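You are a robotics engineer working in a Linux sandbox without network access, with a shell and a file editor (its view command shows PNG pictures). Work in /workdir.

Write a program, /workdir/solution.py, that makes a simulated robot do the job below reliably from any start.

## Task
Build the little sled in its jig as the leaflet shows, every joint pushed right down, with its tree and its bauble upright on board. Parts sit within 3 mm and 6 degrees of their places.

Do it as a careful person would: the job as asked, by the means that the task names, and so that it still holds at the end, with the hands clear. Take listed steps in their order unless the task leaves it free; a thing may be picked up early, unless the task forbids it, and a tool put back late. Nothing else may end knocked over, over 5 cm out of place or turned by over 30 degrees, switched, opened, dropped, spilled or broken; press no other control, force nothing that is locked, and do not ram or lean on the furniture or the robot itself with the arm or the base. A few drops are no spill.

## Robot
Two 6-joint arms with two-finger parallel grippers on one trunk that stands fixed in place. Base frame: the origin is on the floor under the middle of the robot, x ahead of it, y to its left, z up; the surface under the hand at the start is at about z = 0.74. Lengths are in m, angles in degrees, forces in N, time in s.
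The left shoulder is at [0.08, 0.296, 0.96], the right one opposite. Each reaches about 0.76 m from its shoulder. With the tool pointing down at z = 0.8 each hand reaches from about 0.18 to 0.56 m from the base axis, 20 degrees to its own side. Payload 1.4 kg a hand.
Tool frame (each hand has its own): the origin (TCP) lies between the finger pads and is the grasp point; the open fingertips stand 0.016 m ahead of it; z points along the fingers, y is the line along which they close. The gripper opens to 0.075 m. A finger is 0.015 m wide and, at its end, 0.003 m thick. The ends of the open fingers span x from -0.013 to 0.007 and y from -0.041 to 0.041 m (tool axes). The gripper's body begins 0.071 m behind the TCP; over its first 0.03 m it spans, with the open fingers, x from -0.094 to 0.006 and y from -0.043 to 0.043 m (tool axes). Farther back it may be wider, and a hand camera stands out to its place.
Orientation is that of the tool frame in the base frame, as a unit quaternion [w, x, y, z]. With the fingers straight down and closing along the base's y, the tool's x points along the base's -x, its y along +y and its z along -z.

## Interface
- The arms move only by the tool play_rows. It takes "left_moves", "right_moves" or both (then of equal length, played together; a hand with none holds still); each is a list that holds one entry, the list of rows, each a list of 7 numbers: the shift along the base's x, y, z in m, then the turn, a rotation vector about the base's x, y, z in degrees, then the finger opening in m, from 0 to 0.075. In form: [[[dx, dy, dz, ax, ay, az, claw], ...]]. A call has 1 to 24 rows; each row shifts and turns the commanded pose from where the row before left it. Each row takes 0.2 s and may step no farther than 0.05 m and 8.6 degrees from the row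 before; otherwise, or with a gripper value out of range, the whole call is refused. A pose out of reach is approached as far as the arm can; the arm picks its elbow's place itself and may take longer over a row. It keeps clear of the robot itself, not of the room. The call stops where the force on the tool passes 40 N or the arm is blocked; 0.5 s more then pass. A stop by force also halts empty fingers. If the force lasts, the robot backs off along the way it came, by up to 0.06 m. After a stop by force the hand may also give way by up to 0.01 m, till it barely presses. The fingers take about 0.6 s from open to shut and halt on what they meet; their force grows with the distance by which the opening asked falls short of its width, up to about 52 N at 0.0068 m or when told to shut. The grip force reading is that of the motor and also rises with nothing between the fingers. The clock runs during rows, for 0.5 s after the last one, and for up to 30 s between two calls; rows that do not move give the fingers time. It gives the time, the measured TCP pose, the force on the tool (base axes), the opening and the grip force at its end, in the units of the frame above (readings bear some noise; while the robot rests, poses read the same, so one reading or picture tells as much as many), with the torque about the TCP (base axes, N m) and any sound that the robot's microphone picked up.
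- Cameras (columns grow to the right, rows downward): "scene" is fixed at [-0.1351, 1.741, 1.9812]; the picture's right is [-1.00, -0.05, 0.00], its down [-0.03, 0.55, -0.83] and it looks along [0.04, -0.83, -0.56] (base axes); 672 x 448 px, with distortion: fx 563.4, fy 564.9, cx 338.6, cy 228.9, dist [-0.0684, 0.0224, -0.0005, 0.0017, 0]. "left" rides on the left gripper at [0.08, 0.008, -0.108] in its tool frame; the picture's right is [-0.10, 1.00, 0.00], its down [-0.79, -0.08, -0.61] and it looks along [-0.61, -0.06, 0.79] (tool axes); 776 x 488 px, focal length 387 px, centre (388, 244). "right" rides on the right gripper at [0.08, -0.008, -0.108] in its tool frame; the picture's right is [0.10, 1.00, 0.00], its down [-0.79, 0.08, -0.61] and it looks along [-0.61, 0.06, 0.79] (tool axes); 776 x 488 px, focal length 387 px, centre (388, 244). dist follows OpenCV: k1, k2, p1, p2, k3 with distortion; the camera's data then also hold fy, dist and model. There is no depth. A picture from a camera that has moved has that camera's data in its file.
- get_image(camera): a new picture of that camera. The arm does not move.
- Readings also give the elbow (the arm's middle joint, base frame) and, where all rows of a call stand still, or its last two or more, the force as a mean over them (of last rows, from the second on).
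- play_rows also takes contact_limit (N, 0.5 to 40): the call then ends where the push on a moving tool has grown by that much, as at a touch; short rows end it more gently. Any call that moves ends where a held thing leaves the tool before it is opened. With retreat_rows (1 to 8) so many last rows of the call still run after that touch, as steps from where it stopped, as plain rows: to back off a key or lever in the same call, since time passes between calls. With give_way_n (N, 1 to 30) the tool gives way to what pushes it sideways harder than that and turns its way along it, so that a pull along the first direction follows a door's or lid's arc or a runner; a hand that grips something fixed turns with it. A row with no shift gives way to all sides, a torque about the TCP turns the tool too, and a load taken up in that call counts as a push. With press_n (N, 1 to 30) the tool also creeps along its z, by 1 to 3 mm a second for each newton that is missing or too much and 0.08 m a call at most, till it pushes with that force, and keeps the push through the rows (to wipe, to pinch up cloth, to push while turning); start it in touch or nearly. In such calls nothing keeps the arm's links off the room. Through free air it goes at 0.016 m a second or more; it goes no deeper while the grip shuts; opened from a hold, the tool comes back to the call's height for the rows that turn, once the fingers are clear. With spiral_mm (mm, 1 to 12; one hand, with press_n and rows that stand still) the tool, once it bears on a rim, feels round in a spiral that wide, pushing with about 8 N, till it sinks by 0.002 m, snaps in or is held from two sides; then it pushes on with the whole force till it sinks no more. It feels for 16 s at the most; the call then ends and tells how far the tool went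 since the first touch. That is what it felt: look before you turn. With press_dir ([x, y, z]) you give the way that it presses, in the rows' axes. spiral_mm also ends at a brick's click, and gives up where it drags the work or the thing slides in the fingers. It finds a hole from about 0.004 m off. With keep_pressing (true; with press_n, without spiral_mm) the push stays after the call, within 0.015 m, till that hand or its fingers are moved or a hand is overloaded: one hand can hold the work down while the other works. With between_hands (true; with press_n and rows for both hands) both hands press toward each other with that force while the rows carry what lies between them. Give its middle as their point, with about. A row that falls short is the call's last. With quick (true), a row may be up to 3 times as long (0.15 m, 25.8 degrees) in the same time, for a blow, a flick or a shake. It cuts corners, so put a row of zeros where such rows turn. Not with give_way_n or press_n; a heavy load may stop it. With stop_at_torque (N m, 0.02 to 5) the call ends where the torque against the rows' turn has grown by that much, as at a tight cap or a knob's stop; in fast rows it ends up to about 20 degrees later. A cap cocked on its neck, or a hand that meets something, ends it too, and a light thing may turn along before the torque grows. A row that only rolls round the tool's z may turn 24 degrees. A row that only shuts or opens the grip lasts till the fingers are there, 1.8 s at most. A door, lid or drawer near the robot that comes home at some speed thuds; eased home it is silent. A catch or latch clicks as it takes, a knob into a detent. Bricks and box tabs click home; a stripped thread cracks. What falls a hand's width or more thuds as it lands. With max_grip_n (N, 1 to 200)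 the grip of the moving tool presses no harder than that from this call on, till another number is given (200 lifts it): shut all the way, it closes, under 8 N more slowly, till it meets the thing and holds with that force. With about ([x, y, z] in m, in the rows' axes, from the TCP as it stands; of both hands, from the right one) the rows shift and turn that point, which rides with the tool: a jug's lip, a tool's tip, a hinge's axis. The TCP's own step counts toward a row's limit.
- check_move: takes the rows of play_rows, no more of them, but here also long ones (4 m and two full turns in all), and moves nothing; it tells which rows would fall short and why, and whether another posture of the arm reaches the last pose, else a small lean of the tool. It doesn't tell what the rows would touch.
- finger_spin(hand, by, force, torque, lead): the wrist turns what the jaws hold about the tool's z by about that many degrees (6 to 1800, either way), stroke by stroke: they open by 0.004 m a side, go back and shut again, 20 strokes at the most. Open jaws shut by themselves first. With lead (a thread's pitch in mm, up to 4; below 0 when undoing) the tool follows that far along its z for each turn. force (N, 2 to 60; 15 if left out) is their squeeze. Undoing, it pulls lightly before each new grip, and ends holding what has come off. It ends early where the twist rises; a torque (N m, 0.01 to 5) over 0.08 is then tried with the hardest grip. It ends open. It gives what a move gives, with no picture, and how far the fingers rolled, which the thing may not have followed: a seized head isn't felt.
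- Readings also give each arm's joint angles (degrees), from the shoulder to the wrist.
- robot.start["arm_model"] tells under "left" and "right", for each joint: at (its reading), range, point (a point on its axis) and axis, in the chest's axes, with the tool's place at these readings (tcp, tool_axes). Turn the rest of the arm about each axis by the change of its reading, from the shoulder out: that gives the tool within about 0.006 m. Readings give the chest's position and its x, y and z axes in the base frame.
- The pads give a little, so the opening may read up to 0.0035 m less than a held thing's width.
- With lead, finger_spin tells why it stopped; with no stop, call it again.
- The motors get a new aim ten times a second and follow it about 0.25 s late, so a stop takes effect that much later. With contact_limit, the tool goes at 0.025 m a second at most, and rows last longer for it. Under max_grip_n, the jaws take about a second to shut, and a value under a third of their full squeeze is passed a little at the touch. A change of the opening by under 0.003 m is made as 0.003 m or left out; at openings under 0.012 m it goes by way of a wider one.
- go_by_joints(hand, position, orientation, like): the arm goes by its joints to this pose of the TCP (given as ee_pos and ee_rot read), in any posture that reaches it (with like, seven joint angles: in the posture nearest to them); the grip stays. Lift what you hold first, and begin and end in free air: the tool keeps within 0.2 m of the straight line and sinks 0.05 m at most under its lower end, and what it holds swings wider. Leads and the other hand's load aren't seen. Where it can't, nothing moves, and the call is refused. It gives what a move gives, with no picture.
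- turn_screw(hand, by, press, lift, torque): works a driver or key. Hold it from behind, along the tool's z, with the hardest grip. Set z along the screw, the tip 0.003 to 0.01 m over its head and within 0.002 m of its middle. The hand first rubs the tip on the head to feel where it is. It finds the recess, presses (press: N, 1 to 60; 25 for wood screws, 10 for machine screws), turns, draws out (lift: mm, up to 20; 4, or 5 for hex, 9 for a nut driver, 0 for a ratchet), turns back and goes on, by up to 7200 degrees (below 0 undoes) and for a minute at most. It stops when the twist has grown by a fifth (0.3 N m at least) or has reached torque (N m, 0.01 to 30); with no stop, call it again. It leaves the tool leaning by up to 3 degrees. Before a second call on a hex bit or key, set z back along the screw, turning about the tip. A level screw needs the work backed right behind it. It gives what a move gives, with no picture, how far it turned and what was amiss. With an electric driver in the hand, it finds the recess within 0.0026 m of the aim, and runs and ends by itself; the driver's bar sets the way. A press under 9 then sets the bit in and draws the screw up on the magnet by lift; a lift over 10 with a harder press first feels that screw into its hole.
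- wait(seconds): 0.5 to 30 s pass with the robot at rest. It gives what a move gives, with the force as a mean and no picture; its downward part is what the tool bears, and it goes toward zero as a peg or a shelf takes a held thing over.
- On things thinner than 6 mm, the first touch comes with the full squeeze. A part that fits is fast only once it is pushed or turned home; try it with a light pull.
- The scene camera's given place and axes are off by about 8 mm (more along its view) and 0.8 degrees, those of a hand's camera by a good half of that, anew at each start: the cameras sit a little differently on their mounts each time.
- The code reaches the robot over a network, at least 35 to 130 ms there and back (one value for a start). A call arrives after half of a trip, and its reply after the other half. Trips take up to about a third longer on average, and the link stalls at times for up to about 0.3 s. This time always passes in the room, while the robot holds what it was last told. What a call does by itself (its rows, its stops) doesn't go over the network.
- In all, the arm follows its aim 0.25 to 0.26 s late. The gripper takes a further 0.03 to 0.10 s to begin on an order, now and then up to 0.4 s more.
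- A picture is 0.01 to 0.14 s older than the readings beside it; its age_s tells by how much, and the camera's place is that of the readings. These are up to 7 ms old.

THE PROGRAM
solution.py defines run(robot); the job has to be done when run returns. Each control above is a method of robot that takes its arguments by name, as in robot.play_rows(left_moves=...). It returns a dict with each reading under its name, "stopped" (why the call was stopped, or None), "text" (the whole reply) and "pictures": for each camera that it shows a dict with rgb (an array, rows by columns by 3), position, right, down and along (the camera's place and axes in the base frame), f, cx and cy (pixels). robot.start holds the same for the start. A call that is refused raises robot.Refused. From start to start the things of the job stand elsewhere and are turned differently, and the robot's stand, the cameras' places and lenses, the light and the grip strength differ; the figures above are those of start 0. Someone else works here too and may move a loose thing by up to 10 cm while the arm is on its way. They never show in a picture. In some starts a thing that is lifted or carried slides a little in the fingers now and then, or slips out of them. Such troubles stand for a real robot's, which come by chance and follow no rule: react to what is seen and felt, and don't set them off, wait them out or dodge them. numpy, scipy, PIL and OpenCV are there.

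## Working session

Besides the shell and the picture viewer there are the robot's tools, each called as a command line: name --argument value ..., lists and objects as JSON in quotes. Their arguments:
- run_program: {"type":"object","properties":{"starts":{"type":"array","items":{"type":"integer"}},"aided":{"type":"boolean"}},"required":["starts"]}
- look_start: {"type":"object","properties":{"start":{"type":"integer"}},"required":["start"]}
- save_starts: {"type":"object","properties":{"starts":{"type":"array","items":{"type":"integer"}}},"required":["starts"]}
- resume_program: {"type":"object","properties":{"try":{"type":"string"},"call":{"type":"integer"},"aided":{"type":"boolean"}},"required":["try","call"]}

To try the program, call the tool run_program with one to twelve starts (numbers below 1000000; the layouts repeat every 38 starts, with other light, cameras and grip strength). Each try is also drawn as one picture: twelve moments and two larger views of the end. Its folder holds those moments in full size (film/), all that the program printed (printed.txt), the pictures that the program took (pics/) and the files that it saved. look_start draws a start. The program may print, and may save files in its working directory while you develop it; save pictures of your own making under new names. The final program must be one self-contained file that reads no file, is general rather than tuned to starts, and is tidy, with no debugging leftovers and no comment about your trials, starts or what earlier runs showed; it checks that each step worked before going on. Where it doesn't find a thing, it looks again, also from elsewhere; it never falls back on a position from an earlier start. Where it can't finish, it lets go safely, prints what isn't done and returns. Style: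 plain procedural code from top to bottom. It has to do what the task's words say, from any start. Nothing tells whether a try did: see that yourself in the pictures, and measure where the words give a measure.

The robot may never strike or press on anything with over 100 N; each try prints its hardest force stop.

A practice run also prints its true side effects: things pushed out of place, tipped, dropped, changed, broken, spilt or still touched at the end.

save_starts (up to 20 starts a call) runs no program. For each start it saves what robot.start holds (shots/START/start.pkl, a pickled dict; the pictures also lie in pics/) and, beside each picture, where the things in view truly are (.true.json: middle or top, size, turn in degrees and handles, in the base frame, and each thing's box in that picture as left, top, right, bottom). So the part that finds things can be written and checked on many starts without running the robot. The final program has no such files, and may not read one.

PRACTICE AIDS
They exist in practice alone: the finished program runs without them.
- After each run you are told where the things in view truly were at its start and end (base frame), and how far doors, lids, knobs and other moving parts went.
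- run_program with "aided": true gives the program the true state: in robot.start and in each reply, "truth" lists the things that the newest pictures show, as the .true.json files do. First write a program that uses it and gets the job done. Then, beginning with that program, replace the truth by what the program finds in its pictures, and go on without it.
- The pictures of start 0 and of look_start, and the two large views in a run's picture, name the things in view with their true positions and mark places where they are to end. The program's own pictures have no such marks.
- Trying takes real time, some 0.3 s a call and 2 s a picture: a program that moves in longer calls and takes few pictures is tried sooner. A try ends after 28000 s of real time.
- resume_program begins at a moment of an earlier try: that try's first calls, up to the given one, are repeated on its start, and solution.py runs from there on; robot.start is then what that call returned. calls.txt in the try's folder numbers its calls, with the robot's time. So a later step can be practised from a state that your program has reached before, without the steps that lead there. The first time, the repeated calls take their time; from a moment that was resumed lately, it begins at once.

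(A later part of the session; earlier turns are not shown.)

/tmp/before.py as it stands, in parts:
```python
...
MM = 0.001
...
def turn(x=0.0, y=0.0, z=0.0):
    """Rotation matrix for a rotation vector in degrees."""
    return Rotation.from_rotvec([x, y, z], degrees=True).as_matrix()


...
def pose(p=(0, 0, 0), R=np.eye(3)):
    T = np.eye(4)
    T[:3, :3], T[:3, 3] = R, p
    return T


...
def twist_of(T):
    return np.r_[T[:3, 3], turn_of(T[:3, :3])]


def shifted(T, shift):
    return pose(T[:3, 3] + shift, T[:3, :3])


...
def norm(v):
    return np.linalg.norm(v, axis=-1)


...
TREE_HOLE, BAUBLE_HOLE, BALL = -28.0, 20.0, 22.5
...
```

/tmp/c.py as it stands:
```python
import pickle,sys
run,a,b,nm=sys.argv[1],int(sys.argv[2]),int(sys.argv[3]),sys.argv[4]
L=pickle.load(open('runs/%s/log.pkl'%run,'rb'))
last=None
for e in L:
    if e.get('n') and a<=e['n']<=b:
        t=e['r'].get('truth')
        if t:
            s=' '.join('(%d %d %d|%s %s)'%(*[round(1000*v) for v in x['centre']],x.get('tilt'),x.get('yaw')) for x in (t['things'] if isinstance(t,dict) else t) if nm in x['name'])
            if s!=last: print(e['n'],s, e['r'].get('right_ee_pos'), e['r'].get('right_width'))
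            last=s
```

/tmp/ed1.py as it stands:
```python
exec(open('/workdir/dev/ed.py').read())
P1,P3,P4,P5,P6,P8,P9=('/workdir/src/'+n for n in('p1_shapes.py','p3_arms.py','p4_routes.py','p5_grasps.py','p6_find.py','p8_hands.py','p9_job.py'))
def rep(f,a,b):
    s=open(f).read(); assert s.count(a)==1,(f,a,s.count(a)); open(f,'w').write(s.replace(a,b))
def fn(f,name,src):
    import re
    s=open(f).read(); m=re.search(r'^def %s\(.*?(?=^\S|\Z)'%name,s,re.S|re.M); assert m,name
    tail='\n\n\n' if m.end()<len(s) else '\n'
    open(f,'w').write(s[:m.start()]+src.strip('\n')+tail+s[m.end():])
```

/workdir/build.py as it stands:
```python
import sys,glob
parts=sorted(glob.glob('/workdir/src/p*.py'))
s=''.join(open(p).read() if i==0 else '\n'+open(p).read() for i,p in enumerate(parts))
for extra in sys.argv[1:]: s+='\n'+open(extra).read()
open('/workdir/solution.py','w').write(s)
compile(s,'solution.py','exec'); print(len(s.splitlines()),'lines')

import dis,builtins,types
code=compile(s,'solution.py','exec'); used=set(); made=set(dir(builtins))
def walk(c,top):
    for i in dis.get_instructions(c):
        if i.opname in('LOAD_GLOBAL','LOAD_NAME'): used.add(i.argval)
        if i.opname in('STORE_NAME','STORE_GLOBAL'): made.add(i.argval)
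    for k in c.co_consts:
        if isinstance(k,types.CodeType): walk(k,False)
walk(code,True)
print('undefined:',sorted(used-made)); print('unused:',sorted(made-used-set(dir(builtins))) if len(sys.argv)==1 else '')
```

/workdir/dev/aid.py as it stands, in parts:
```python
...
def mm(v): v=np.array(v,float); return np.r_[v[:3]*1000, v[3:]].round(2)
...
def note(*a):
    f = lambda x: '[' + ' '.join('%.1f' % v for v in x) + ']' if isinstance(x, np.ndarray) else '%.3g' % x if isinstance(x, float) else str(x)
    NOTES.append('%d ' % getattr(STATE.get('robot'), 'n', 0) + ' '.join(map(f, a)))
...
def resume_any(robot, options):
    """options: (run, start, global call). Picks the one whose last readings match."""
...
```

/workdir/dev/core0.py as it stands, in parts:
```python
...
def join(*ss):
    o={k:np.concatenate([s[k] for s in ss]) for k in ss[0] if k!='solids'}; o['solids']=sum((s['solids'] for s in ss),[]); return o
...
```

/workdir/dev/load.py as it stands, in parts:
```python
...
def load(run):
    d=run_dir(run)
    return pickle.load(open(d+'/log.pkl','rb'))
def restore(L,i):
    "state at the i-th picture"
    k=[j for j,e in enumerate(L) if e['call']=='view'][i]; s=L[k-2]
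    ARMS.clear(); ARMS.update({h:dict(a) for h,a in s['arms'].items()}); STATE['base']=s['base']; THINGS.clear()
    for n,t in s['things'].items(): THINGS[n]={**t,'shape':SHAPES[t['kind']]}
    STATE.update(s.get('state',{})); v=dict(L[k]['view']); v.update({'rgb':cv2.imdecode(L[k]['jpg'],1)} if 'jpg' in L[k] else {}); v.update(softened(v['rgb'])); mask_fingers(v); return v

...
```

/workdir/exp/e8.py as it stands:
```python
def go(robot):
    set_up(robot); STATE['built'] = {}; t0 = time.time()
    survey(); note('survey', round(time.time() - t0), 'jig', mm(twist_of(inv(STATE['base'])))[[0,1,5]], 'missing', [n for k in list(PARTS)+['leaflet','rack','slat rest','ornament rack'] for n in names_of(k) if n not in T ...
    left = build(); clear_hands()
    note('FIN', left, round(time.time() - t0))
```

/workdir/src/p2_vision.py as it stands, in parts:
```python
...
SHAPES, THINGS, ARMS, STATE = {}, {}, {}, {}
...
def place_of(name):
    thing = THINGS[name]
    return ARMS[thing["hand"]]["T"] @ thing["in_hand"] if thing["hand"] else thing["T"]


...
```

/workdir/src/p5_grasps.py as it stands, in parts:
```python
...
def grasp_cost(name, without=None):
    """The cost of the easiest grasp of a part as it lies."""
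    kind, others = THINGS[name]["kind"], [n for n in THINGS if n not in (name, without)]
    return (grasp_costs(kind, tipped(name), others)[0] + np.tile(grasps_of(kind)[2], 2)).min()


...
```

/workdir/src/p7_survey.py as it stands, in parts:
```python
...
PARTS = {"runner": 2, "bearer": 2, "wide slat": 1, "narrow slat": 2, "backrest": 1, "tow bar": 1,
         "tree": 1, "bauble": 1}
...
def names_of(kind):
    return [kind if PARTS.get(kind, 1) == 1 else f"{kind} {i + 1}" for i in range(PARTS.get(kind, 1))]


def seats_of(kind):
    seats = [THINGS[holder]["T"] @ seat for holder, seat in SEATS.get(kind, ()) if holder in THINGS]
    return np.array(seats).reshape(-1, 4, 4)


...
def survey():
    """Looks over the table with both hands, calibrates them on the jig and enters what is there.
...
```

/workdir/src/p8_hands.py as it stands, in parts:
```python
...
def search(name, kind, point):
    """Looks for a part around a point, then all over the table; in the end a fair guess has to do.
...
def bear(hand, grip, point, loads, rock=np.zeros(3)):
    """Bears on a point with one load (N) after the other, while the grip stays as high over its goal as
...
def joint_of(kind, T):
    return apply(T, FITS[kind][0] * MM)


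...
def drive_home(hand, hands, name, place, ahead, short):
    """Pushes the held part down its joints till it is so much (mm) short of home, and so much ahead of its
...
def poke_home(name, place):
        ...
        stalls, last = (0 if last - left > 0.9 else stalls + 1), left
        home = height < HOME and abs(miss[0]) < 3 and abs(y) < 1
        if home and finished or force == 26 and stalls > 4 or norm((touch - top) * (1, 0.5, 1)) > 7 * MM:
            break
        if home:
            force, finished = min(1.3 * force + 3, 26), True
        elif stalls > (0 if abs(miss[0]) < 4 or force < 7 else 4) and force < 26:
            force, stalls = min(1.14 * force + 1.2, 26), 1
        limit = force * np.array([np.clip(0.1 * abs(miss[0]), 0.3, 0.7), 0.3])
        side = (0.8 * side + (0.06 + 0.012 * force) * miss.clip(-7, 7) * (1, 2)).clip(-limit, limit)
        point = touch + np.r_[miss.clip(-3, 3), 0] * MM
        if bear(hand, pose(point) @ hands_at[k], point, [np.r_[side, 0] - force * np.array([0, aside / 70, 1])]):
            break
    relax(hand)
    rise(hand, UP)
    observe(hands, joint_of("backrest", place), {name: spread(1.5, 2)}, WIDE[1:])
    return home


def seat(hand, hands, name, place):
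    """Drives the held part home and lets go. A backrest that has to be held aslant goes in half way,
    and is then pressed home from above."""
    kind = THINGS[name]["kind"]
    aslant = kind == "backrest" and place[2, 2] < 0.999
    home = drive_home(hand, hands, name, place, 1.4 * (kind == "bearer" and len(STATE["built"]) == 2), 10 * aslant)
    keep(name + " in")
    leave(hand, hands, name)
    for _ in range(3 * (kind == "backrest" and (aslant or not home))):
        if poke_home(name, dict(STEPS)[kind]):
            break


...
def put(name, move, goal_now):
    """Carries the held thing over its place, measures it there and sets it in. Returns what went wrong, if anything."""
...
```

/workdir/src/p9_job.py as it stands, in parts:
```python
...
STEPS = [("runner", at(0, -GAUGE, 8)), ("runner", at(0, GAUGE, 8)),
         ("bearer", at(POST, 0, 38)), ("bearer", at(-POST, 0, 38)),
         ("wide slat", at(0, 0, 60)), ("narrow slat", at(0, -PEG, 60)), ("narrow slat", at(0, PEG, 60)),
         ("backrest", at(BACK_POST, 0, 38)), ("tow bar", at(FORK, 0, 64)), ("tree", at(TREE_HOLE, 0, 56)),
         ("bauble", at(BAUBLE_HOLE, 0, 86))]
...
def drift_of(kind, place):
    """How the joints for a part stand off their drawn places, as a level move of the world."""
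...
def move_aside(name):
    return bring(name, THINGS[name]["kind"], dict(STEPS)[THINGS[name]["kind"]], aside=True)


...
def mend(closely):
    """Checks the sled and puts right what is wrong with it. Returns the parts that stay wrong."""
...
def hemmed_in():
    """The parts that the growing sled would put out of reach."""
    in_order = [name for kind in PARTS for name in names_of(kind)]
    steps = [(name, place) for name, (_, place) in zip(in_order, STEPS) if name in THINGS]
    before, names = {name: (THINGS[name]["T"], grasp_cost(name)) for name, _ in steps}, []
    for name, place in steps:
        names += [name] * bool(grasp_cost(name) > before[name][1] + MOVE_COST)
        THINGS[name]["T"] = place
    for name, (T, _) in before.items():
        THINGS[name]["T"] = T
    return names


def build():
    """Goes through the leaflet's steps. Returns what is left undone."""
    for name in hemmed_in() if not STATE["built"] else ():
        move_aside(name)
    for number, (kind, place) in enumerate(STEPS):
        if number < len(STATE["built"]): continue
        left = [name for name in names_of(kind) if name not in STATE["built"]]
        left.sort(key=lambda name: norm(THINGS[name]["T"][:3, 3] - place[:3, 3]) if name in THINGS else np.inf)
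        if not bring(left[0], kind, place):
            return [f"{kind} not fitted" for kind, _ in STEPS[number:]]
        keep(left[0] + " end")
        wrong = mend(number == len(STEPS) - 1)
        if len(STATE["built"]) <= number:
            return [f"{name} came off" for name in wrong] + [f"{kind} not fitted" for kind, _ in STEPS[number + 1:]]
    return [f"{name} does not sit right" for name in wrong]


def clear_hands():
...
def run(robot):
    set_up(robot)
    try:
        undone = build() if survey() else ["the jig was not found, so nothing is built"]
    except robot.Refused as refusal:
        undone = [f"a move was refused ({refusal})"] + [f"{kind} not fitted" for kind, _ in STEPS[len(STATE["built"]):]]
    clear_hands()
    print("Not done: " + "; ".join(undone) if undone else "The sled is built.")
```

```bash
cd /workdir; cat > dev/layouts.py <<'EOF'
import glob,re,collections,os
R=collections.defaultdict(list)
for d in sorted(glob.glob('/workdir/runs/*_start*')):
    m=re.search(r'(\d+)_start(\d+)',d); r,s=int(m[1]),int(m[2])
    if r<48: continue
    if os.path.exists(d+'/notes.txt'):
        t=open(d+'/notes.txt').read(); f=re.search(r'FIN (\[.*\])',t)
        if f and 'survey' in t: R[s%38].append('%d:%d%s'%(r,s,'+' if f[1]=='[]' else '-'))
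    elif r>=70: R[s%38].append('%d:%d%s'%(r,s,'+' if 'is built' in open(d+'/printed.txt').read() else '-'))
print('; '.join('%d: %s'%(k,' '.join(R[k])) for k in range(38)))
EOF
python3 dev/layouts.py; sed -n 175,232p runs/071_start1002/notes.txt | cut -c1-190
```

```text
0: 49:38- 51:114- 53:114+ 54:114+; 1: 54:153+; 2: 49:40-; 3: 49:41-; 4: 69:156+; 5: 49:43- 69:157+; 6: 54:158+; 7: 51:121- 53:121+; 8: 49:46-; 9: 51:123- 53:123- 54:123+; 10: 49:48- 51:124- 53:124- 54:124+; 11: 49:49-; 12: 51:126- 53:126+ 70:1000+; 13: 70:1001+; 14: 51:128- 70:1002- 71:1002- 71:1040-; 15: 55:167+ 70:1003+; 16: 55:168+ 70:1004+; 17: 55:169+ 70:1005+; 18: 55:170+; 19: 55:171-; 20: 55:172+; 21: 55:173+; 22: 55:174+; 23: 63:175+; 24: 63:176+; 25: 63:177+; 26: 63:178+; 27: 63:179+; 28: 63:180+; 29: 63:181+; 30: 63:182+; 31: 49:69-; 32: 69:184+; 33: 69:185+; 34: 69:186+; 35: 69:187+; 36: 51:150- 53:150+ 54:150+; 37: 69:189+
535 backrest plan ('left', True, '21.2', '8') [65.6 1.0 103.7 -23.3 -7.8 87.0]
539 pick backrest 0.97 [0.2 -0.7 -0.3 -0.8 0.4 -0.2] [-3.8 -6.7 48.6 0.2 -0.8 -0.8]
541 pick backrest 0.95 [-0.0 -0.7 -0.3 -1.0 0.4 -0.2] [-3.2 0.8 20.0 0.2 0.4 -0.0]
549 pick backrest 0.94 [-0.1 -0.9 -0.3 -0.9 0.3 -0.3] [1.2 -0.2 0.6 -0.2 -0.3 0.4]
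552 width 0.0072 50.1 [0.2 0.3 1.3 0.1 -0.1 -0.2]
560 held backrest 0.86 [0.5 -0.2 -1.9 -0.1 -1.2 0.2]
567 over backrest 0.84 miss [1.8 -0.4 2.8 -0.4 -0.7 -0.2]
572 over backrest 0.85 miss [0.8 1.2 2.5 -0.1 -0.3 0.3]
576 over backrest 0.84 miss [1.2 0.9 1.6 0.1 -0.1 0.1]
580 over backrest 0.85 miss [0.5 -0.4 0.5 0.2 0.1 -0.3]
583 down [0.4 -0.1 16.1 0.2 0.2 -0.0] 3
585    feel [0.0 0.0 1.5] [0.2 -0.0 16.2] [0.0 0.3 -0.1] [0.2 -0.4 0.1] [0.2 -0.2 0.1] [0.1 -0.4 0.0] 0.86 
587    drive [0.0 0.0 0.0] 1 [0.2 -0.3 16.2] [0.0 0.3 -0.1] [0.2 -0.5 0.1] [0.1 -0.2 0.1] [0.1 -0.4 0.1] 0.87 
590    drive [-0.1 0.0 -2.0] 1 [0.2 -0.3 16.1] [-0.2 -0.2 -0.1] [0.1 -0.4 0.2] [0.1 -0.2 0.1] [0.2 -0.3 -0.0] 0.85 
593    drive [-0.1 0.0 -3.5] 1 [0.2 -0.3 16.0] [-0.2 -0.3 -0.1] [0.2 -0.4 0.1] [0.1 -0.2 0.1] [0.2 -0.3 0.0] 0.86 
596    drive [-0.2 0.1 -5.2] 1 [0.2 -0.3 15.9] [-0.1 -0.3 -0.1] [0.2 -0.4 0.1] [0.1 -0.1 0.1] [0.2 -0.3 0.0] 0.85 
599    drive [-0.3 0.0 -7.1] 1 [0.3 -0.2 15.8] [0.1 0.0 -0.1] [0.2 -0.4 0.1] [0.2 -0.1 0.1] [0.2 -0.3 -0.0] 0.85 
602    drive [-0.4 0.0 -9.3] 1 [-0.5 -0.1 11.3] [0.1 0.1 -0.1] [0.3 -0.4 0.1] [0.1 -0.2 0.1] [0.2 -0.3 -0.1] 0.81 
605    drive [0.6 0.0 -9.3] 1 [-0.3 -0.1 11.3] [0.2 0.4 -0.1] [0.4 -0.3 0.1] [0.2 -0.2 0.1] [0.2 -0.3 -0.0] 0.83 
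608    drive [0.8 0.0 -11.8] 1 [-0.2 0.0 11.3] [0.1 0.1 -0.1] [0.5 -0.2 0.1] [0.2 -0.0 0.2] [0.4 -0.1 -0.1] 0.80 
611    drive [0.9 -0.0 -14.6] 1 [-0.2 -0.1 11.3] [0.3 0.3 -0.1] [0.5 -0.3 0.1] [0.3 -0.1 0.1] [0.4 -0.2 -0.1] 0.82 
614    drive [0.9 -0.0 -17.9] 1 [-0.1 -0.0 11.3] [0.1 0.2 -0.1] [0.6 -0.2 0.0] [0.4 -0.0 0.1] [0.6 -0.1 -0.2] 0.82 
617    drive [0.8 -0.0 -21.6] 1 [-0.1 -0.0 11.3] [0.1 -0.1 -0.2] [0.6 -0.2 0.0] [0.5 -0.0 0.1] [0.6 -0.1 -0.2] 0.81 
620    drive [0.7 0.0 -25.8] 1 [-0.1 -0.0 11.1] [0.1 -0.0 -0.1] [0.8 -0.2 -0.0] [0.7 0.0 0.1] [0.5 -0.2 -0.1] 0.80 
623    drive [0.5 0.1 -26.0] 1 [-0.1 -0.0 11.1] [0.1 -0.0 -0.2] [0.8 -0.1 -0.1] [0.7 0.1 0.1] [0.7 -0.1 -0.2] 0.80 
626    drive [0.5 0.1 -26.0] 1 [0.1 -0.0 11.1] [0.2 -0.2 -0.1] [0.9 -0.2 -0.1] [0.8 0.1 0.0] [0.7 -0.2 -0.1] 0.78 
629    drive [-0.2 0.1 -26.0] 1 [0.2 -0.0 11.1] [0.2 -0.1 -0.1] [0.8 -0.2 -0.1] [0.7 0.0 -0.0] [0.7 -0.2 -0.2] 0.78 
632    drive [-0.8 0.1 -26.0] 1 [0.2 0.1 11.1] [0.1 -0.0 -0.2] [0.8 -0.1 -0.1] [0.9 0.1 -0.1] [0.6 -0.1 -0.1] 0.77 
639 backrest poke left 45 3.84 -0
652 down [0.4 0.2 4.9 -0.1 -0.2 0.1] 3
654    poke [0.0 0.0 2.5] [-4.2 0.2 11.3] [0.1 -22.9 -0.2] [-0.6 0.1 0.2] [-0.6 0.2 0.4] [-0.6 0.5 0.1] 0.91  [0.2 -0.3 5.4]
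657    poke [0.6 0.0 2.5] [-4.0 0.3 11.2] [-0.1 -22.9 -0.3] [-0.5 0.3 0.1] [-0.5 0.4 0.2] [-0.6 0.5 0.1] 0.91  [-0.8 0.4 2.0]
660    poke [1.3 -0.0 4.0] [-3.8 0.3 11.2] [-0.1 -22.2 -0.2] [-0.5 0.3 0.1] [-0.4 0.3 0.3] [-0.6 0.5 0.1] 0.91  [-0.9 0.3 1.9]
663    poke [1.9 -0.0 5.8] [-3.5 0.3 11.1] [-0.0 -22.3 -0.3] [-0.3 0.2 0.1] [-0.2 0.4 0.3] [-0.3 0.5 0.1] 0.91  [-0.8 0.4 1.9]
666    poke [2.6 -0.0 7.8] [-3.0 0.3 11.0] [-0.0 -21.5 -0.2] [0.0 0.2 0.1] [0.2 0.3 0.3] [0.0 0.5 0.0] 0.92  [-0.8 0.2 1.8]
669    poke [3.2 -0.1 7.8] [-2.8 0.3 11.0] [-0.0 -20.9 -0.3] [0.3 0.2 0.1] [0.3 0.3 0.3] [0.3 0.6 0.0] 0.91  [-0.9 0.3 1.8]
672    poke [3.6 -0.1 7.8] [-2.6 0.4 10.9] [-0.1 -19.7 -0.3] [0.4 0.4 0.1] [0.4 0.5 0.4] [0.4 0.6 -0.0] 0.91  [-0.8 0.3 1.9]
675    poke [4.0 -0.0 7.8] [-2.3 0.4 10.6] [0.0 -15.0 -0.3] [0.5 0.4 0.1] [0.5 0.5 0.5] [0.4 0.6 0.0] 0.90  [-0.8 0.4 1.9]
678    poke [4.4 -0.1 10.1] [-2.0 0.6 10.2] [0.0 -10.3 -0.3] [0.6 0.4 0.1] [0.5 0.6 0.4] [0.5 0.6 -0.0] 0.92  [-0.9 0.4 2.0]
681    poke [4.8 -0.1 10.1] [-1.7 0.5 8.7] [-1.4 1.0 -2.7] [0.5 0.4 0.1] [0.6 0.6 0.4] [0.5 0.7 -0.0] 0.88  [-0.3 7.1 1.6]
684    poke [3.0 -0.2 10.1] [-2.7 0.4 8.5] [-1.8 -3.1 -3.5] [0.3 0.3 0.2] [0.2 0.7 0.2] [0.3 0.6 -0.0] 0.90  [12.4 17.2 -6.4]
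690 backrest poke left 45 4.22 -14
705 down [4.5 -2.2 2.3 -0.5 -1.6 -0.4] 5
707    poke [0.0 0.0 2.5] [-3.3 0.7 8.6] [-1.7 -1.6 -3.5] [-0.4 0.3 0.2] [-0.2 0.5 0.3] [-0.4 0.7 0.0] 0.88  [2.3 -16.4 1.7]
710    poke [0.5 -0.1 2.5] [-3.3 0.8 8.5] [-1.7 -1.4 -3.5] [-0.4 0.4 0.2] [-0.3 0.5 0.3] [-0.5 0.7 0.0] 0.87  [5.2 -16.3 -0.3]
713    poke [1.1 -0.3 4.0] [-3.3 0.8 8.5] [-1.8 -1.5 -3.5] [-0.4 0.4 0.2] [-0.3 0.5 0.2] [-0.4 0.7 0.1] 0.87  [6.7 -16.4 -1.9]
719 backrest poke left 45 4.09 -7.4
739 down [1.8 -0.8 2.0 -0.5 -1.0 -0.1] 6
741    poke [0.0 0.0 2.5] [-3.2 0.6 8.6] [-1.7 -0.5 -3.6] [-0.5 0.2 0.2] [-0.4 0.4 0.2] [-0.2 0.7 0.0] 0.88  [-0.4 -7.6 2.2]
744    poke [0.4 -0.1 2.5] [-3.2 0.6 8.6] [-1.6 1.3 -3.7] [-0.5 0.2 0.2] [-0.4 0.4 0.2] [-0.3 0.6 0.0] 0.89  [-0.6 -7.5 2.2]
747    poke [0.5 -0.2 4.0] [-3.3 0.6 8.6] [-1.5 1.7 -3.7] [-0.5 0.2 0.3] [-0.3 0.4 0.3] [-0.2 0.6 0.1] 0.89  [-0.1 -7.6 2.1]
750    poke [0.6 -0.3 5.8] [-3.3 0.6 8.5] [-1.4 1.9 -3.7] [-0.5 0.3 0.3] [-0.3 0.5 0.3] [-0.3 0.7 0.1] 0.88  [2.6 -7.8 2.0]
753    poke [0.7 -0.4 7.8] [-3.3 0.7 8.5] [-1.4 2.2 -3.7] [-0.5 0.4 0.3] [-0.3 0.6 0.4] [-0.2 0.7 0.1] 0.88  [3.6 -5.8 1.9]
756    poke [0.8 -0.6 10.1] [-3.8 0.7 8.5] [-1.9 -2.9 -3.9] [-0.6 0.4 0.3] [-0.5 0.7 0.4] [-0.3 0.8 0.0] 0.89  [10.9 -4.5 -4.6]
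763 sled r2(-0.6 0.1 0.2 -0.5 -0.1 -0.0|0.9) r1(-1.1 0.0 0.1 -0.3 0.0 -0.0|0.8) b1(-0.6 0.4 -0.1 -0.1 -0.1 -0.0|0.8) b2(-0.7 0.7 0.4 -0.0 0.4 -0.1|0.8) wt(-0.6 0.5 0.3 0.9 0.1 -0.2|0.8) n2(-
763 true rr(-1.1 -0.0 0.4|0) rr(-1.1 0.0 0.4|0) br(-0.5 0.0 0.0|2) br(-0.5 0.0 0.0|1) bt(-5.5 1.0 9.0|3) nt(-1.0 0.0 1.0|0) nt(-1.0 -0.0 0.0|0) wt(-1.0 0.0 0.0|0)
763 FAULT ['backrest'] []
769 sled r2(-0.5 0.2 0.1 -0.6 -0.1 0.0|0.9) r1(-1.0 0.1 0.0 -0.3 0.0 -0.0|0.8) b1(-0.8 0.2 -0.2 -0.1 0.0 0.2|0.8) b2(-0.8 0.6 0.2 -0.2 0.9 0.1|0.8) wt(-0.6 0.6 0.1 -0.3 0.2 -0.2|0.9) n2(-0.5
```

```bash
cd /workdir; for r in 069_start156 054_start150 053_start126; do echo == $r; awk '/backrest plan/{c++; buf=""} c{buf=buf"\n"$0} /tow bar plan/{if(c){print buf; exit}}' runs/$r/notes.txt | grep -E "drive|poke|down" | sed -E 's/^([0-9]+) +(drive|poke) (\[[^]]*\])( [0-9])? (\[[^]]*\]) (\[[^]]*\]).*/\1 \2 \3 \5 \6/' | awk 'NR%2==1 || /backrest/' | cut -c1-90 | head -24; done
```

```text
== 069_start156
529 down [0.2 -0.2 15.6 -0.2 0.2 -0.2] 4
536 drive [0.1 -0.0 -2.0] [-0.4 0.2 15.2] [-0.1 0.2 -0.0]
542 drive [0.3 -0.1 -5.2] [-0.3 0.2 15.0] [-0.0 0.1 0.0]
548 drive [0.5 -0.2 -9.3] [-0.1 0.7 14.0] [-0.0 0.1 -0.1]
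554 drive [0.2 -0.5 -14.6] [0.0 1.3 11.9] [-0.0 -0.1 0.0]
560 drive [-0.1 -0.6 -17.9] [-0.1 1.5 9.5] [0.0 0.1 0.0]
567 backrest poke left 35 2.77 0
584 down [0.6 -0.2 1.8 -0.1 -0.1 0.1] 5
589 poke [0.6 -0.1 2.5] [-1.2 2.3 9.0] [-0.1 -8.9 -0.2]
595 poke [1.9 -0.4 5.8] [-0.5 2.4 8.6] [0.2 -5.2 -0.3]
601 poke [2.0 -1.7 10.1] [0.3 1.3 6.6] [1.6 2.4 -0.1]
607 poke [0.5 -1.9 10.1] [0.1 1.1 3.9] [2.9 1.1 -0.2]
613 poke [0.2 -2.1 15.7] [0.1 1.2 3.3] [2.4 0.0 -0.3]
619 poke [0.7 -2.7 19.1] [0.3 1.4 1.2] [1.3 -2.2 -0.2]
625 poke [1.2 -3.4 23.0] [0.4 1.5 -0.6] [0.0 0.1 -0.2]
631 poke [0.4 -4.1 26.0] [0.3 1.5 -0.7] [0.1 0.1 -0.2]
637 poke [-0.0 -4.7 26.0] [0.3 1.5 -0.8] [0.0 0.1 -0.2]
643 backrest poke left 35 2.56 23.3
657 down [1.6 0.3 2.4 -0.2 -0.1 0.0] 3
662 poke [0.4 -0.3 2.5] [0.2 1.6 -0.6] [0.2 -3.8 -0.0]
668 poke [1.2 -0.9 5.8] [0.2 1.3 -0.6] [0.2 -2.4 -0.1]
674 poke [1.1 -1.3 10.1] [0.3 1.1 -0.5] [0.1 -0.3 -0.0]
680 poke [0.7 -1.7 15.7] [0.2 1.0 -0.5] [0.1 -0.3 -0.1]
686 poke [0.6 -2.0 26.0] [0.1 0.5 -0.5] [0.1 0.1 -0.0]
== 054_start150
524 down [0.8 0.3 18.0 -0.2 -0.1 0.0] 4
528 drive [-0.0 0.1 -2.0] [-1.1 0.4 16.4] [0.2 0.4 -0.0]
532 drive [0.5 -0.1 -3.5] [-1.0 0.1 16.4] [0.3 0.4 -0.1]
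536 drive [1.2 -0.1 -7.1] [-0.9 -0.1 15.8] [0.5 0.2 -0.0]
540 drive [1.4 -0.2 -11.8] [-0.4 1.4 15.3] [0.8 0.1 -0.2]
544 drive [-0.2 -1.0 -14.6] [0.3 1.3 13.0] [1.1 -0.3 -0.3]
548 drive [-1.4 -1.3 -17.9] [0.5 1.6 11.9] [1.2 -0.3 -0.4]
552 drive [-2.3 -2.2 -25.8] [0.3 1.7 11.6] [1.2 -0.2 -0.4]
556 drive [-1.9 -2.0 -26.0] [0.2 0.7 11.5] [1.3 -0.2 -0.5]
560 drive [-0.8 -1.8 -26.0] [0.0 0.6 11.4] [1.3 -0.1 -0.5]
564 drive [-0.7 -1.6 -26.0] [0.1 0.6 11.2] [1.2 -0.0 -0.5]
570 backrest poke left 35 2.53 0
588 down [0.7 -0.1 2.0 -0.1 -0.9 -0.1] 5
593 poke [0.6 -0.1 2.5] [-2.0 2.1 11.0] [0.6 -14.7 -1.1]
599 poke [1.9 -0.3 5.8] [-0.8 2.7 10.7] [0.4 -12.9 -0.9]
605 poke [3.2 -0.6 7.8] [0.3 3.0 9.8] [1.0 -0.1 -1.3]
611 poke [0.7 -1.0 10.1] [0.8 2.9 9.5] [1.0 7.7 -0.8]
617 poke [-1.8 -1.1 10.1] [0.3 3.0 9.2] [1.1 3.9 -1.0]
623 poke [-1.2 -2.5 12.7] [-0.1 3.3 7.8] [-0.4 -3.9 -0.9]
629 poke [1.2 -3.8 12.7] [0.0 2.8 7.6] [0.3 -1.6 -0.7]
635 poke [1.6 -5.1 19.1] [0.3 2.6 7.4] [0.4 -1.2 -0.7]
641 poke [2.2 -5.8 23.0] [0.7 1.4 2.0] [2.7 0.6 -0.3]
647 poke [0.3 -5.8 26.0] [0.7 2.8 -0.6] [0.6 1.0 -0.4]
653 poke [-0.2 -7.8 26.0] [1.0 3.5 -2.1] [0.1 -1.1 -0.4]
== 053_start126
578 down [0.0 0.4 16.6 -0.1 -0.2 0.1] 4
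585 drive [-0.1 -0.1 -2.0] [0.2 0.3 14.3] [0.2 0.0 0.0]
591 drive [-0.1 -0.2 -3.5] [0.1 0.3 14.0] [0.2 -0.3 0.0]
597 drive [-0.0 -0.3 -7.1] [-0.1 0.1 13.7] [0.5 -0.3 -0.4]
603 drive [0.3 -0.2 -11.8] [0.1 -0.2 12.5] [0.4 -0.4 -0.5]
609 drive [-0.6 -0.0 -17.9] [0.7 0.0 9.8] [0.7 -0.7 -0.3]
616 backrest poke left 35 2.88
631 down [0.5 0.2 4.2 -0.2 -0.1 0.2] 4
636 poke [0.4 0.0 2.5] [-1.7 0.4 9.0] [0.1 -16.0 -0.1]
642 poke [1.1 0.0 5.8] [-1.2 0.5 8.9] [0.2 -16.0 -0.1]
648 poke [1.8 0.1 7.8] [-0.8 0.5 8.8] [0.2 -16.2 -0.0]
654 poke [2.3 0.0 7.8] [-0.3 0.6 8.8] [0.2 -16.1 0.1]
660 poke [2.3 -0.0 7.8] [-0.2 0.7 8.7] [0.3 -15.9 0.1]
666 poke [2.3 -0.0 7.8] [-0.2 0.7 8.7] [0.3 -15.9 0.1]
672 poke [2.3 -0.0 7.8] [-0.1 0.7 8.6] [0.3 -15.8 0.1]
678 poke [2.3 -0.0 7.8] [0.0 0.7 8.6] [0.3 -15.8 0.1]
684 poke [2.3 -0.0 7.8] [-0.0 0.7 8.6] [0.3 -15.7 0.2]
690 poke [2.3 -0.0 7.8] [0.0 0.8 8.5] [0.4 -15.7 0.2]
696 poke [2.3 -0.0 7.8] [0.1 0.9 8.5] [0.3 -15.7 0.2]
702 poke [2.3 -0.0 7.8] [0.2 0.9 8.5] [0.4 -15.6 0.2]
708 poke [2.3 -0.0 7.8] [0.2 0.9 8.5] [0.3 -15.6 0.2]
714 poke [2.3 -0.0 7.8] [0.2 0.9 8.4] [0.4 -15.5 0.2]
720 poke [2.3 0.0 7.8] [0.3 0.9 8.4] [0.4 -15.5 0.2]
726 poke [2.3 0.0 7.8] [0.3 0.9 8.3] [0.4 -15.5 0.2]
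```

```bash
cd /workdir; grep -n "plan\|FIN\|TROUBLE\|again\|SEARCH\|backrest poke" runs/071_start1040/notes.txt | cut -c1-130 | sed -n 8,14p;  awk '/backrest plan/{c++} c' runs/071_start1040/notes.txt | grep -E "drive|poke|down" | sed -E 's/^([0-9]+) +(drive|poke) (\[[^]]*\])( [0-9])? (\[[^]]*\]) (\[[^]]*\]).*/\1 \2 \3 \5 \6/' | sed -n 14,30p; for s in 1002 1040; do python3 /tmp/c.py 071_start$s 0 1300 "small bauble" | awk '{k=$0; sub(/^[0-9]+/,"",k)} k!=p{print} {p=k}' | head -12; done; cat exp/e32.py
```

```text
163:491 backrest plan ('left', True, '20.7', '8') [65.6 1.0 103.7 -23.3 -7.8 87.0]
187:572 backrest poke left 45 3.83 0
200:627 backrest poke left 45 4.04 -10.8
209:669 backrest poke left 45 4.06 -11.3
224:715 backrest poke left 45 4.24 -18.6
230:752 backrest again None
234:759 backrest poke left 45 3.8 25
564 drive [-1.8 -1.5 -25.8] [0.6 0.5 8.7] [0.4 -0.6 0.5]
572 backrest poke left 45 3.83 0
589 down [1.2 -0.5 2.4 -0.3 -1.3 -0.0] 4
591 poke [0.0 0.0 2.5] [-4.0 0.8 11.2] [0.2 -21.3 -0.0]
594 poke [0.6 -0.0 2.5] [-3.9 0.9 11.1] [0.2 -21.4 -0.0]
597 poke [1.3 -0.1 4.0] [-3.7 0.9 11.0] [0.1 -21.4 -0.0]
600 poke [1.9 -0.1 5.8] [-3.4 1.1 11.0] [0.0 -21.4 -0.0]
603 poke [2.6 -0.1 7.8] [-3.1 1.1 10.8] [-0.0 -21.7 -0.0]
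606 poke [3.2 -0.1 7.8] [-2.8 1.2 10.7] [-0.0 -21.0 0.0]
609 poke [3.6 -0.1 7.8] [-2.6 1.2 10.6] [-0.0 -19.4 0.1]
612 poke [4.0 -0.2 7.8] [-2.2 1.3 10.5] [0.0 -15.8 0.1]
615 poke [4.4 -0.3 10.1] [-1.8 1.4 10.0] [-0.2 -9.5 -0.1]
618 poke [4.8 -0.3 10.1] [-1.1 1.6 9.2] [-0.1 -0.5 -0.5]
621 poke [3.8 -0.5 12.7] [-2.2 1.0 8.4] [-1.4 -5.6 -2.8]
627 backrest poke left 45 4.04 -10.8
643 down [2.0 -0.6 2.7 -0.4 -0.8 0.1] 6
645 poke [0.0 0.0 2.5] [-2.5 0.9 8.6] [-1.6 -5.1 -2.9]
1 (623 2 786|7 16.0) None None
215 (700 -27 759|110 125.0) [0.5203, -0.1541, 1.0059] 0.0121
1 (623 2 786|7 16.0) None None
193 (624 2 786|8 16.0) [0.515, -0.1547, 1.0105] 0.0122
194 (625 2 786|9 15.0) None None
195 (626 2 786|10 15.0) None None
205 (626 2 786|11 14.0) [0.515, -0.1547, 1.0105] 0.0122
241 (627 1 786|11 14.0) [0.3312, -0.0986, 1.0057] 0.0122
249 (627 1 786|12 14.0) [0.3311, -0.0986, 1.0057] 0.0122
252 (627 0 786|13 14.0) [0.3311, -0.0986, 1.0057] 0.0122
255 (627 0 786|14 14.0) [0.3311, -0.0986, 1.0056] 0.0122
258 (627 -1 786|15 14.0) [0.3311, -0.0986, 1.0056] 0.0122
261 (628 -2 786|16 14.0) [0.331, -0.0986, 1.0056] 0.0122
267 (662 -3 776|82 14.0) [0.331, -0.0986, 1.0056] 0.0122
def go(robot):
    resume_any(robot, [(63,182,725),(63,178,1115)])
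    if THINGS['tree']['hand']:
        name='tree'; place=dict(STEPS)[name]; move={'hand':THINGS[name]['hand'],'final':True,'to':nearest_twin(name,place,place_of(name))}
        note('put',put(name,move,lambda: drift_of(name,place)@move['to'])); STATE['built'][name]=place; inspect()
    else: note('mend',mend(True))
    note('FIN')
```

```bash
cd /workdir; cat dev/load.py; grep -n "guess bauble\|cap\|survey" runs/071_start1002/notes.txt runs/071_start1040/notes.txt | cut -c1-150; tail -4 runs/071_start1002/notes.txt | cut -c1-150; cat > /tmp/t.py <<'EOF'
exec(open('/workdir/dev/load.py').read())
L=load((71,1002)); idx=[j for j,e in enumerate(L) if e['call']=='view']
for i in (15,len(idx)-1):
    restore(L,i); STATE['built']={}
    print(L[idx[i]-1]['n'],mm(twist_of(THINGS['bauble']['T'])),grasp_cost('bauble'),[(n,round(grasp_cost('bauble',n),1)) for n in THINGS if n!='bauble' and grasp_cost('bauble',n)<grasp_cost('bauble')-0.5])
    if i==15:
        print(hemmed_in())
        b=THINGS['bauble']['T']
        for name,(k,place) in zip([n for k in PARTS for n in names_of(k)],STEPS):
            if name!='bauble': THINGS[name]['T']=place; print(name,round(grasp_cost('bauble'),1))
EOF
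python3 /tmp/t.py
```

```text
import glob,pickle,sys,time
for f in sorted(glob.glob('/workdir/src/p*.py')): exec(compile(open(f).read(),f,'exec'))
exec(compile(open('/workdir/dev/aid.py').read(),'aid','exec'))
SHAPES.update(make_shapes())
def load(run):
    d=run_dir(run)
    return pickle.load(open(d+'/log.pkl','rb'))
def restore(L,i):
    "state at the i-th picture"
    k=[j for j,e in enumerate(L) if e['call']=='view'][i]; s=L[k-2]
    ARMS.clear(); ARMS.update({h:dict(a) for h,a in s['arms'].items()}); STATE['base']=s['base']; THINGS.clear()
    for n,t in s['things'].items(): THINGS[n]={**t,'shape':SHAPES[t['kind']]}
    STATE.update(s.get('state',{})); v=dict(L[k]['view']); v.update({'rgb':cv2.imdecode(L[k]['jpg'],1)} if 'jpg' in L[k] else {}); v.update(softened(v['rgb'])); mask_fingers(v); return v

def restore_snap(L,n=None):
    "state at the last snapshot before call n"
    if n: L=L[:[i for i,e in enumerate(L) if e.get('n')==n+1][0]]
    s=[e for e in L if e['call']=='snap'][-1]
    ARMS.clear(); ARMS.update({h:dict(a) for h,a in s['arms'].items()}); STATE['base']=s['base']; THINGS.clear()
    for k,t in s['things'].items(): THINGS[k]={**t,'shape':SHAPES[t['kind']]}
    STATE.update(s.get('state',{}))
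runs/071_start1002/notes.txt:15:32 guess bauble 1.59
runs/071_start1002/notes.txt:17:32 survey 143 jig [566.4 82.7 0.2] missing []
runs/071_start1002/notes.txt:375:1242 guess bauble 1.03
runs/071_start1002/notes.txt:376:1242 cap [123.0 -111.7 24.3 28.1 52.8 -15.4]
runs/071_start1040/notes.txt:15:32 guess bauble 1.38
runs/071_start1040/notes.txt:17:32 survey 140 jig [565.8 82.6 0.2] missing []
runs/071_start1040/notes.txt:366:1244 guess bauble 0.0894
1242 guess bauble 1.03
1242 cap [123.0 -111.7 24.3 28.1 52.8 -15.4]
1242 bauble plan None None
1244 FIN ['bauble not fitted'] 1768
37 [ 55.1  -76.74  34.94   5.12   6.28   3.08] 2.374097835054085 []
[]
runner 1 3.8
runner 2 3.8
bearer 1 3.8
bearer 2 3.8
wide slat 3.8
narrow slat 1 5.4
narrow slat 2 5.4
backrest 5.4
tow bar 5.4
tree 5.4Traceback (most recent call last):
  File "/tmp/t.py", line 5, in <module>
    print(L[idx[i]-1]['n'],mm(twist_of(THINGS['bauble']['T'])),grasp_cost('bauble'),[(n,round(grasp_cost('bauble',n),1)) for n in THINGS if n!='bauble' and grasp_cost('bauble',n)<grasp_cost('bauble')-0.5])
                                       ~~~~~~^^^^^^^^^^
KeyError: 'bauble'
```

```bash
cd /workdir; cat > /tmp/e.py <<'EOF'
exec(open('/tmp/ed1.py').read())
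rep(P8,'''    """Drives the held part home and lets go. A backrest that has to be held aslant goes in half way,
    and is then pressed home from above."""
    kind = THINGS[name]["kind"]
    aslant = kind == "backrest" and place[2, 2] < 0.999
    home = drive_home(hand, hands, name, place, 1.4 * (kind == "bearer" and len(STATE["built"]) == 2), 10 * aslant)
''','''    """Drives the held part home and lets go. A backrest that has to be held aslant slides down along its
    slant till it is hooked into the runners' notches, and is then pressed home from above."""
    kind = THINGS[name]["kind"]
    aslant = kind == "backrest" and place[2, 2] < 0.999
    place = shifted(place, (place[:3, 3] - joint_of(kind, place)) * X * aslant)
    home = drive_home(hand, hands, name, place, 1.4 * (kind == "bearer" and len(STATE["built"]) == 2), 8.5 * aslant)
''')
rep(P8,'''np.clip(0.1 * abs(miss[0]), 0.3, 0.7), 0.3])''','''np.clip(0.1 * abs(miss[0]), 0.3, 0.5), 0.3])''')
rep(P8,'''        if bear(hand, pose(point) @ hands_at[k], point, [np.r_[side, 0] - force * np.array([0, aside / 70, 1])]):
''','''        load = np.r_[side, 0] - force * np.array([thing["T"][0, 2], aside / 70, 1])
        if bear(hand, pose(point) @ hands_at[k], point, [load]):
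''')
rep(P9,'''    """The parts that the growing sled would put out of reach."""''','''    """The parts that the growing sled would put out of reach."""''')
rep(P9,'''def build():
    """Goes through the leaflet's steps. Returns what is left undone."""
    for name in hemmed_in() if not STATE["built"] else ():
        move_aside(name)
''','''def perched():
    """Whether the bauble lies neither on the table nor in its rack, so that it may roll off."""
    centre = THINGS["bauble"]["T"][:3, 3] if "bauble" in THINGS else np.zeros(3)
    return centre[2] > (BALL + 5) * MM and (norm(seats_of("bauble")[:, :3, 3] - centre) > 8 * MM).all()


def build():
    """Goes through the leaflet's steps as far as it can. Returns the fitted parts that don't sit right."""
    for name in dict.fromkeys(["bauble"] * int(perched()) + hemmed_in()) if not STATE["built"] else ():
        move_aside(name)
    wrong = []
''')
rep(P9,'''            return [f"{kind} not fitted" for kind, _ in STEPS[number:]]
''','''            break
''')
rep(P9,'''            return [f"{name} came off" for name in wrong] + [f"{kind} not fitted" for kind, _ in STEPS[number + 1:]]
    return [f"{name} does not sit right" for name in wrong]
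''','''            break
    return [name for name in wrong if name in STATE["built"]]
''')
rep(P9,'''        undone = build() if survey() else ["the jig was not found, so nothing is built"]
    except robot.Refused as refusal:
        undone = [f"a move was refused ({refusal})"] + [f"{kind} not fitted" for kind, _ in STEPS[len(STATE["built"]):]]
    clear_hands()
''','''        undone = [f"{name} does not sit right" for name in build()] if survey() else ["the jig was not found"]
    except robot.Refused as refusal:
        undone = [f"a move was refused ({refusal})"]
    undone += [f"{name} is not fitted" for kind in PARTS for name in names_of(kind) if name not in STATE["built"]]
    clear_hands()
''')
rep('/workdir/exp/e8.py','''left = build(); clear_hands()''','''left = build() + [n + ' not fitted' for k in PARTS for n in names_of(k) if n not in STATE['built']]; clear_hands()''')
EOF
python3 /tmp/e.py; python3 final.py; grep -n "^[0-9]* *\(width\|held\|over\|down\)" runs/071_start1040/notes.txt | awk -F: '$1>163 && $1<190' | cut -c1-90; grep -n "get_image" runs/071_start1040/calls.txt | awk -F: '$1>505 && $1<530' | tr '\n' ' '; grep -n "get_image" runs/071_start1002/calls.txt | awk -F: '$1>550 && $1<566' | tr '\n' ' '
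```

```text
2353 lines; undefined: [] unused: ['run']
167:501 width 0.007 50.3 [0.1 0.8 1.3 0.1 -0.2 0.5]
168:509 held backrest 0.80 [0.5 -0.2 -3.2 0.8 -1.4 0.5]
169:512 over backrest 0.79 miss [0.6 0.6 1.4 0.5 -0.1 -0.3]
170:514 over backrest 0.79 miss [0.5 0.5 1.4 0.4 -0.1 -0.3]
171:521 down [-0.6 0.3 17.8 0.1 0.1 -0.4] 7
188:589 down [1.2 -0.5 2.4 -0.3 -1.3 -0.0] 4
508:508 530.5 s get_image 509:509 530.6 s get_image 511:511 532.4 s get_image 512:512 532.6 s get_image 513:513 533.0 s get_image 514:514 533.2 s get_image 522:522 540.6 s get_image 523:523 540.7 s get_image 525:525 543.8 s get_image 526:526 543.9 s get_image 527:527 544.4 s get_image 528:528 544.5 s get_image 559:559 607.5 s get_image 560:560 607.6 s get_image 
```

```bash
cd /workdir; for r in 069_start156 054_start150 053_start126 054_start114 055_start174; do echo $r $(grep "held backrest" runs/$r/notes.txt | tail -1 | cut -d' ' -f1); done; cat > exp/e33.py <<'EOF'
def go(robot):
    resume_any(robot, [(71,1040,509),(71,1002,560),(54,150,HERE150),(53,126,HERE126)])
    name='backrest'; place=dict(STEPS)[name]; a=5*round(np.degrees(np.arcsin(place_of(name)[0,2]))/5)
    move={'hand':THINGS[name]['hand'],'final':True,'to':place@pose(R=turn(y=a))}
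    note('slant',a)
    note('put',put(name,move,lambda: drift_of(name,place)@move['to'])); STATE['built'][name]=place; note('mend',mend(False))
    note('FIN')
EOF
a=$(grep "held backrest" runs/054_start150/notes.txt | tail -1 | cut -d' ' -f1); b=$(grep "held backrest" runs/053_start126/notes.txt | tail -1 | cut -d' ' -f1); sed -i "s/HERE150/$a/; s/HERE126/$b/" exp/e33.py; python3 build.py dev/aid.py exp/e33.py
cat > /tmp/pk.sh <<'EOF'
grep -E "drive|poke|down|true|FAULT|mend|put|feel" $1/notes.txt | sed -E 's/^([0-9]+) +(drive|poke|feel) (\[[^]]*\])( [0-9])? (\[[^]]*\]) (\[[^]]*\]).*/\1 \2 \3 \5 \6/' | cut -c1-${2:-150}
EOF
```

```text
069_start156 509
054_start150 513
053_start126 569
054_start114 521
055_start174 771
2536 lines
undefined: []
unused: 
```

resume_program --try "071_start1002" --call 560 --aided true

```text
start 1002: the program ran to its end; ended at 829 s after 268 calls; force stops 0; side effects: none; picture: runs/072_start1002/film.png
truly, at the start (base frame, m): sled runner middle [0.555, 0.232, 0.778], turned -87.0 degrees; sled runner middle [0.557, 0.187, 0.778], turned -87.0 degrees; cross bearer middle [0.365, 0.303, 0.756], turned 104.0 degrees; cross bearer middle [0.39, 0.111, 0.756], turned -158.0 degrees; backrest middle [0.626, 0.318, 0.784], turned -87.0 degrees; narrow slat middle [0.425, -0.08, 0.756], turned -86.0 degrees; narrow slat middle [0.434, -0.2, 0.756], turned -86.0 degrees; wide slat middle [0.429, -0.14, 0.756], turned -86.0 degrees; tow bar middle [0.691, -0.187, 0.748], turned 94.0 degrees; small bauble middle [0.623, 0.002, 0.786], turned 16.0 degrees; mini yarn tree middle [0.517, -0.267, 0.777], turned -15.0 degrees; slat rest middle [0.429, -0.14, 0.746], turned -86.0 degrees; clear dome middle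 [0.487, 0.58, 0.777], turned -90.0 degrees; ornament rack middle [0.617, -0.076, 0.748], turned -101.0 degrees; green mailer left inner wall middle [0.475, -0.376, 0.741], turned to -0.0 degrees (shut 90.0, open 0.0); green mailer left wall top middle [0.475, -0.41, 0.741], turned to -0.0 degrees (shut 90.0, open 0.0)
truly, at the end (base frame, m): sled runner middle [0.557, 0.12, 0.782], turned -90.0 degrees; sled runner middle [0.557, 0.04, 0.782], turned -90.0 degrees; cross bearer middle [0.517, 0.08, 0.794], turned 90.0 degrees; cross bearer middle [0.622, 0.08, 0.794], turned -90.0 degrees; backrest middle [0.66, 0.08, 0.818], turned -90.0 degrees; narrow slat middle [0.57, 0.038, 0.804], turned -90.0 degrees; narrow slat middle [0.57, 0.122, 0.804], turned -90.0 degrees; wide slat middle [0.57, 0.08, 0.803], turned -90.0 degrees; tow bar middle [0.691, -0.187, 0.748], turned 94.0 degrees; small bauble middle [0.7, -0.027, 0.759], turned 125.0 degrees; mini yarn tree middle [0.517, -0.267, 0.777], turned -15.0 degrees; slotted rack middle [0.563, 0.273, 0.745], turned -87.0 degrees; slat rest middle [0.429, -0.14, 0.746], turned -86.0 degrees; ornament rack middle [0.617, -0.077, 0.748], turned -101.0 degrees; leaflet middle [0.84, 0.129, 0.873], turned -101.0 degrees; green mailer left inner wall middle [0.475, -0.376, 0.741], turned to -0.0 degrees (shut 90.0, open 0.0)
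truly, parts that move: green mailer left inner wall turns from 90 (shut) to 0 (open) degrees: -0 at the start, -0 to -0 on the way, -0 at the end; green mailer left wall top turns from 90 (shut) to 0 (open) degrees: -0 at the start, -0 to -0 on the way, -0 at the end; green mailer left front ear turns from 90 (shut) to 0 (open) degrees: -0 at the start, -0 to -0 on the way, -0 at the end; green mailer left outer wall turns from 90 (shut) to 0 (open) degrees: -0 at the start, -0 to -0 on the way, -0 at the end; green mailer front wall turns from 90 (shut) to 0 (open) degrees: -0 at the start, -0 to -0 on the way, -0 at the end; green mailer left back ear turns from 90 (shut) to 0 (open) degrees: 0 at the start, 0 to 0 on the way, 0 at the end
resumed (71, 1002) 560 miss 0.0003
```

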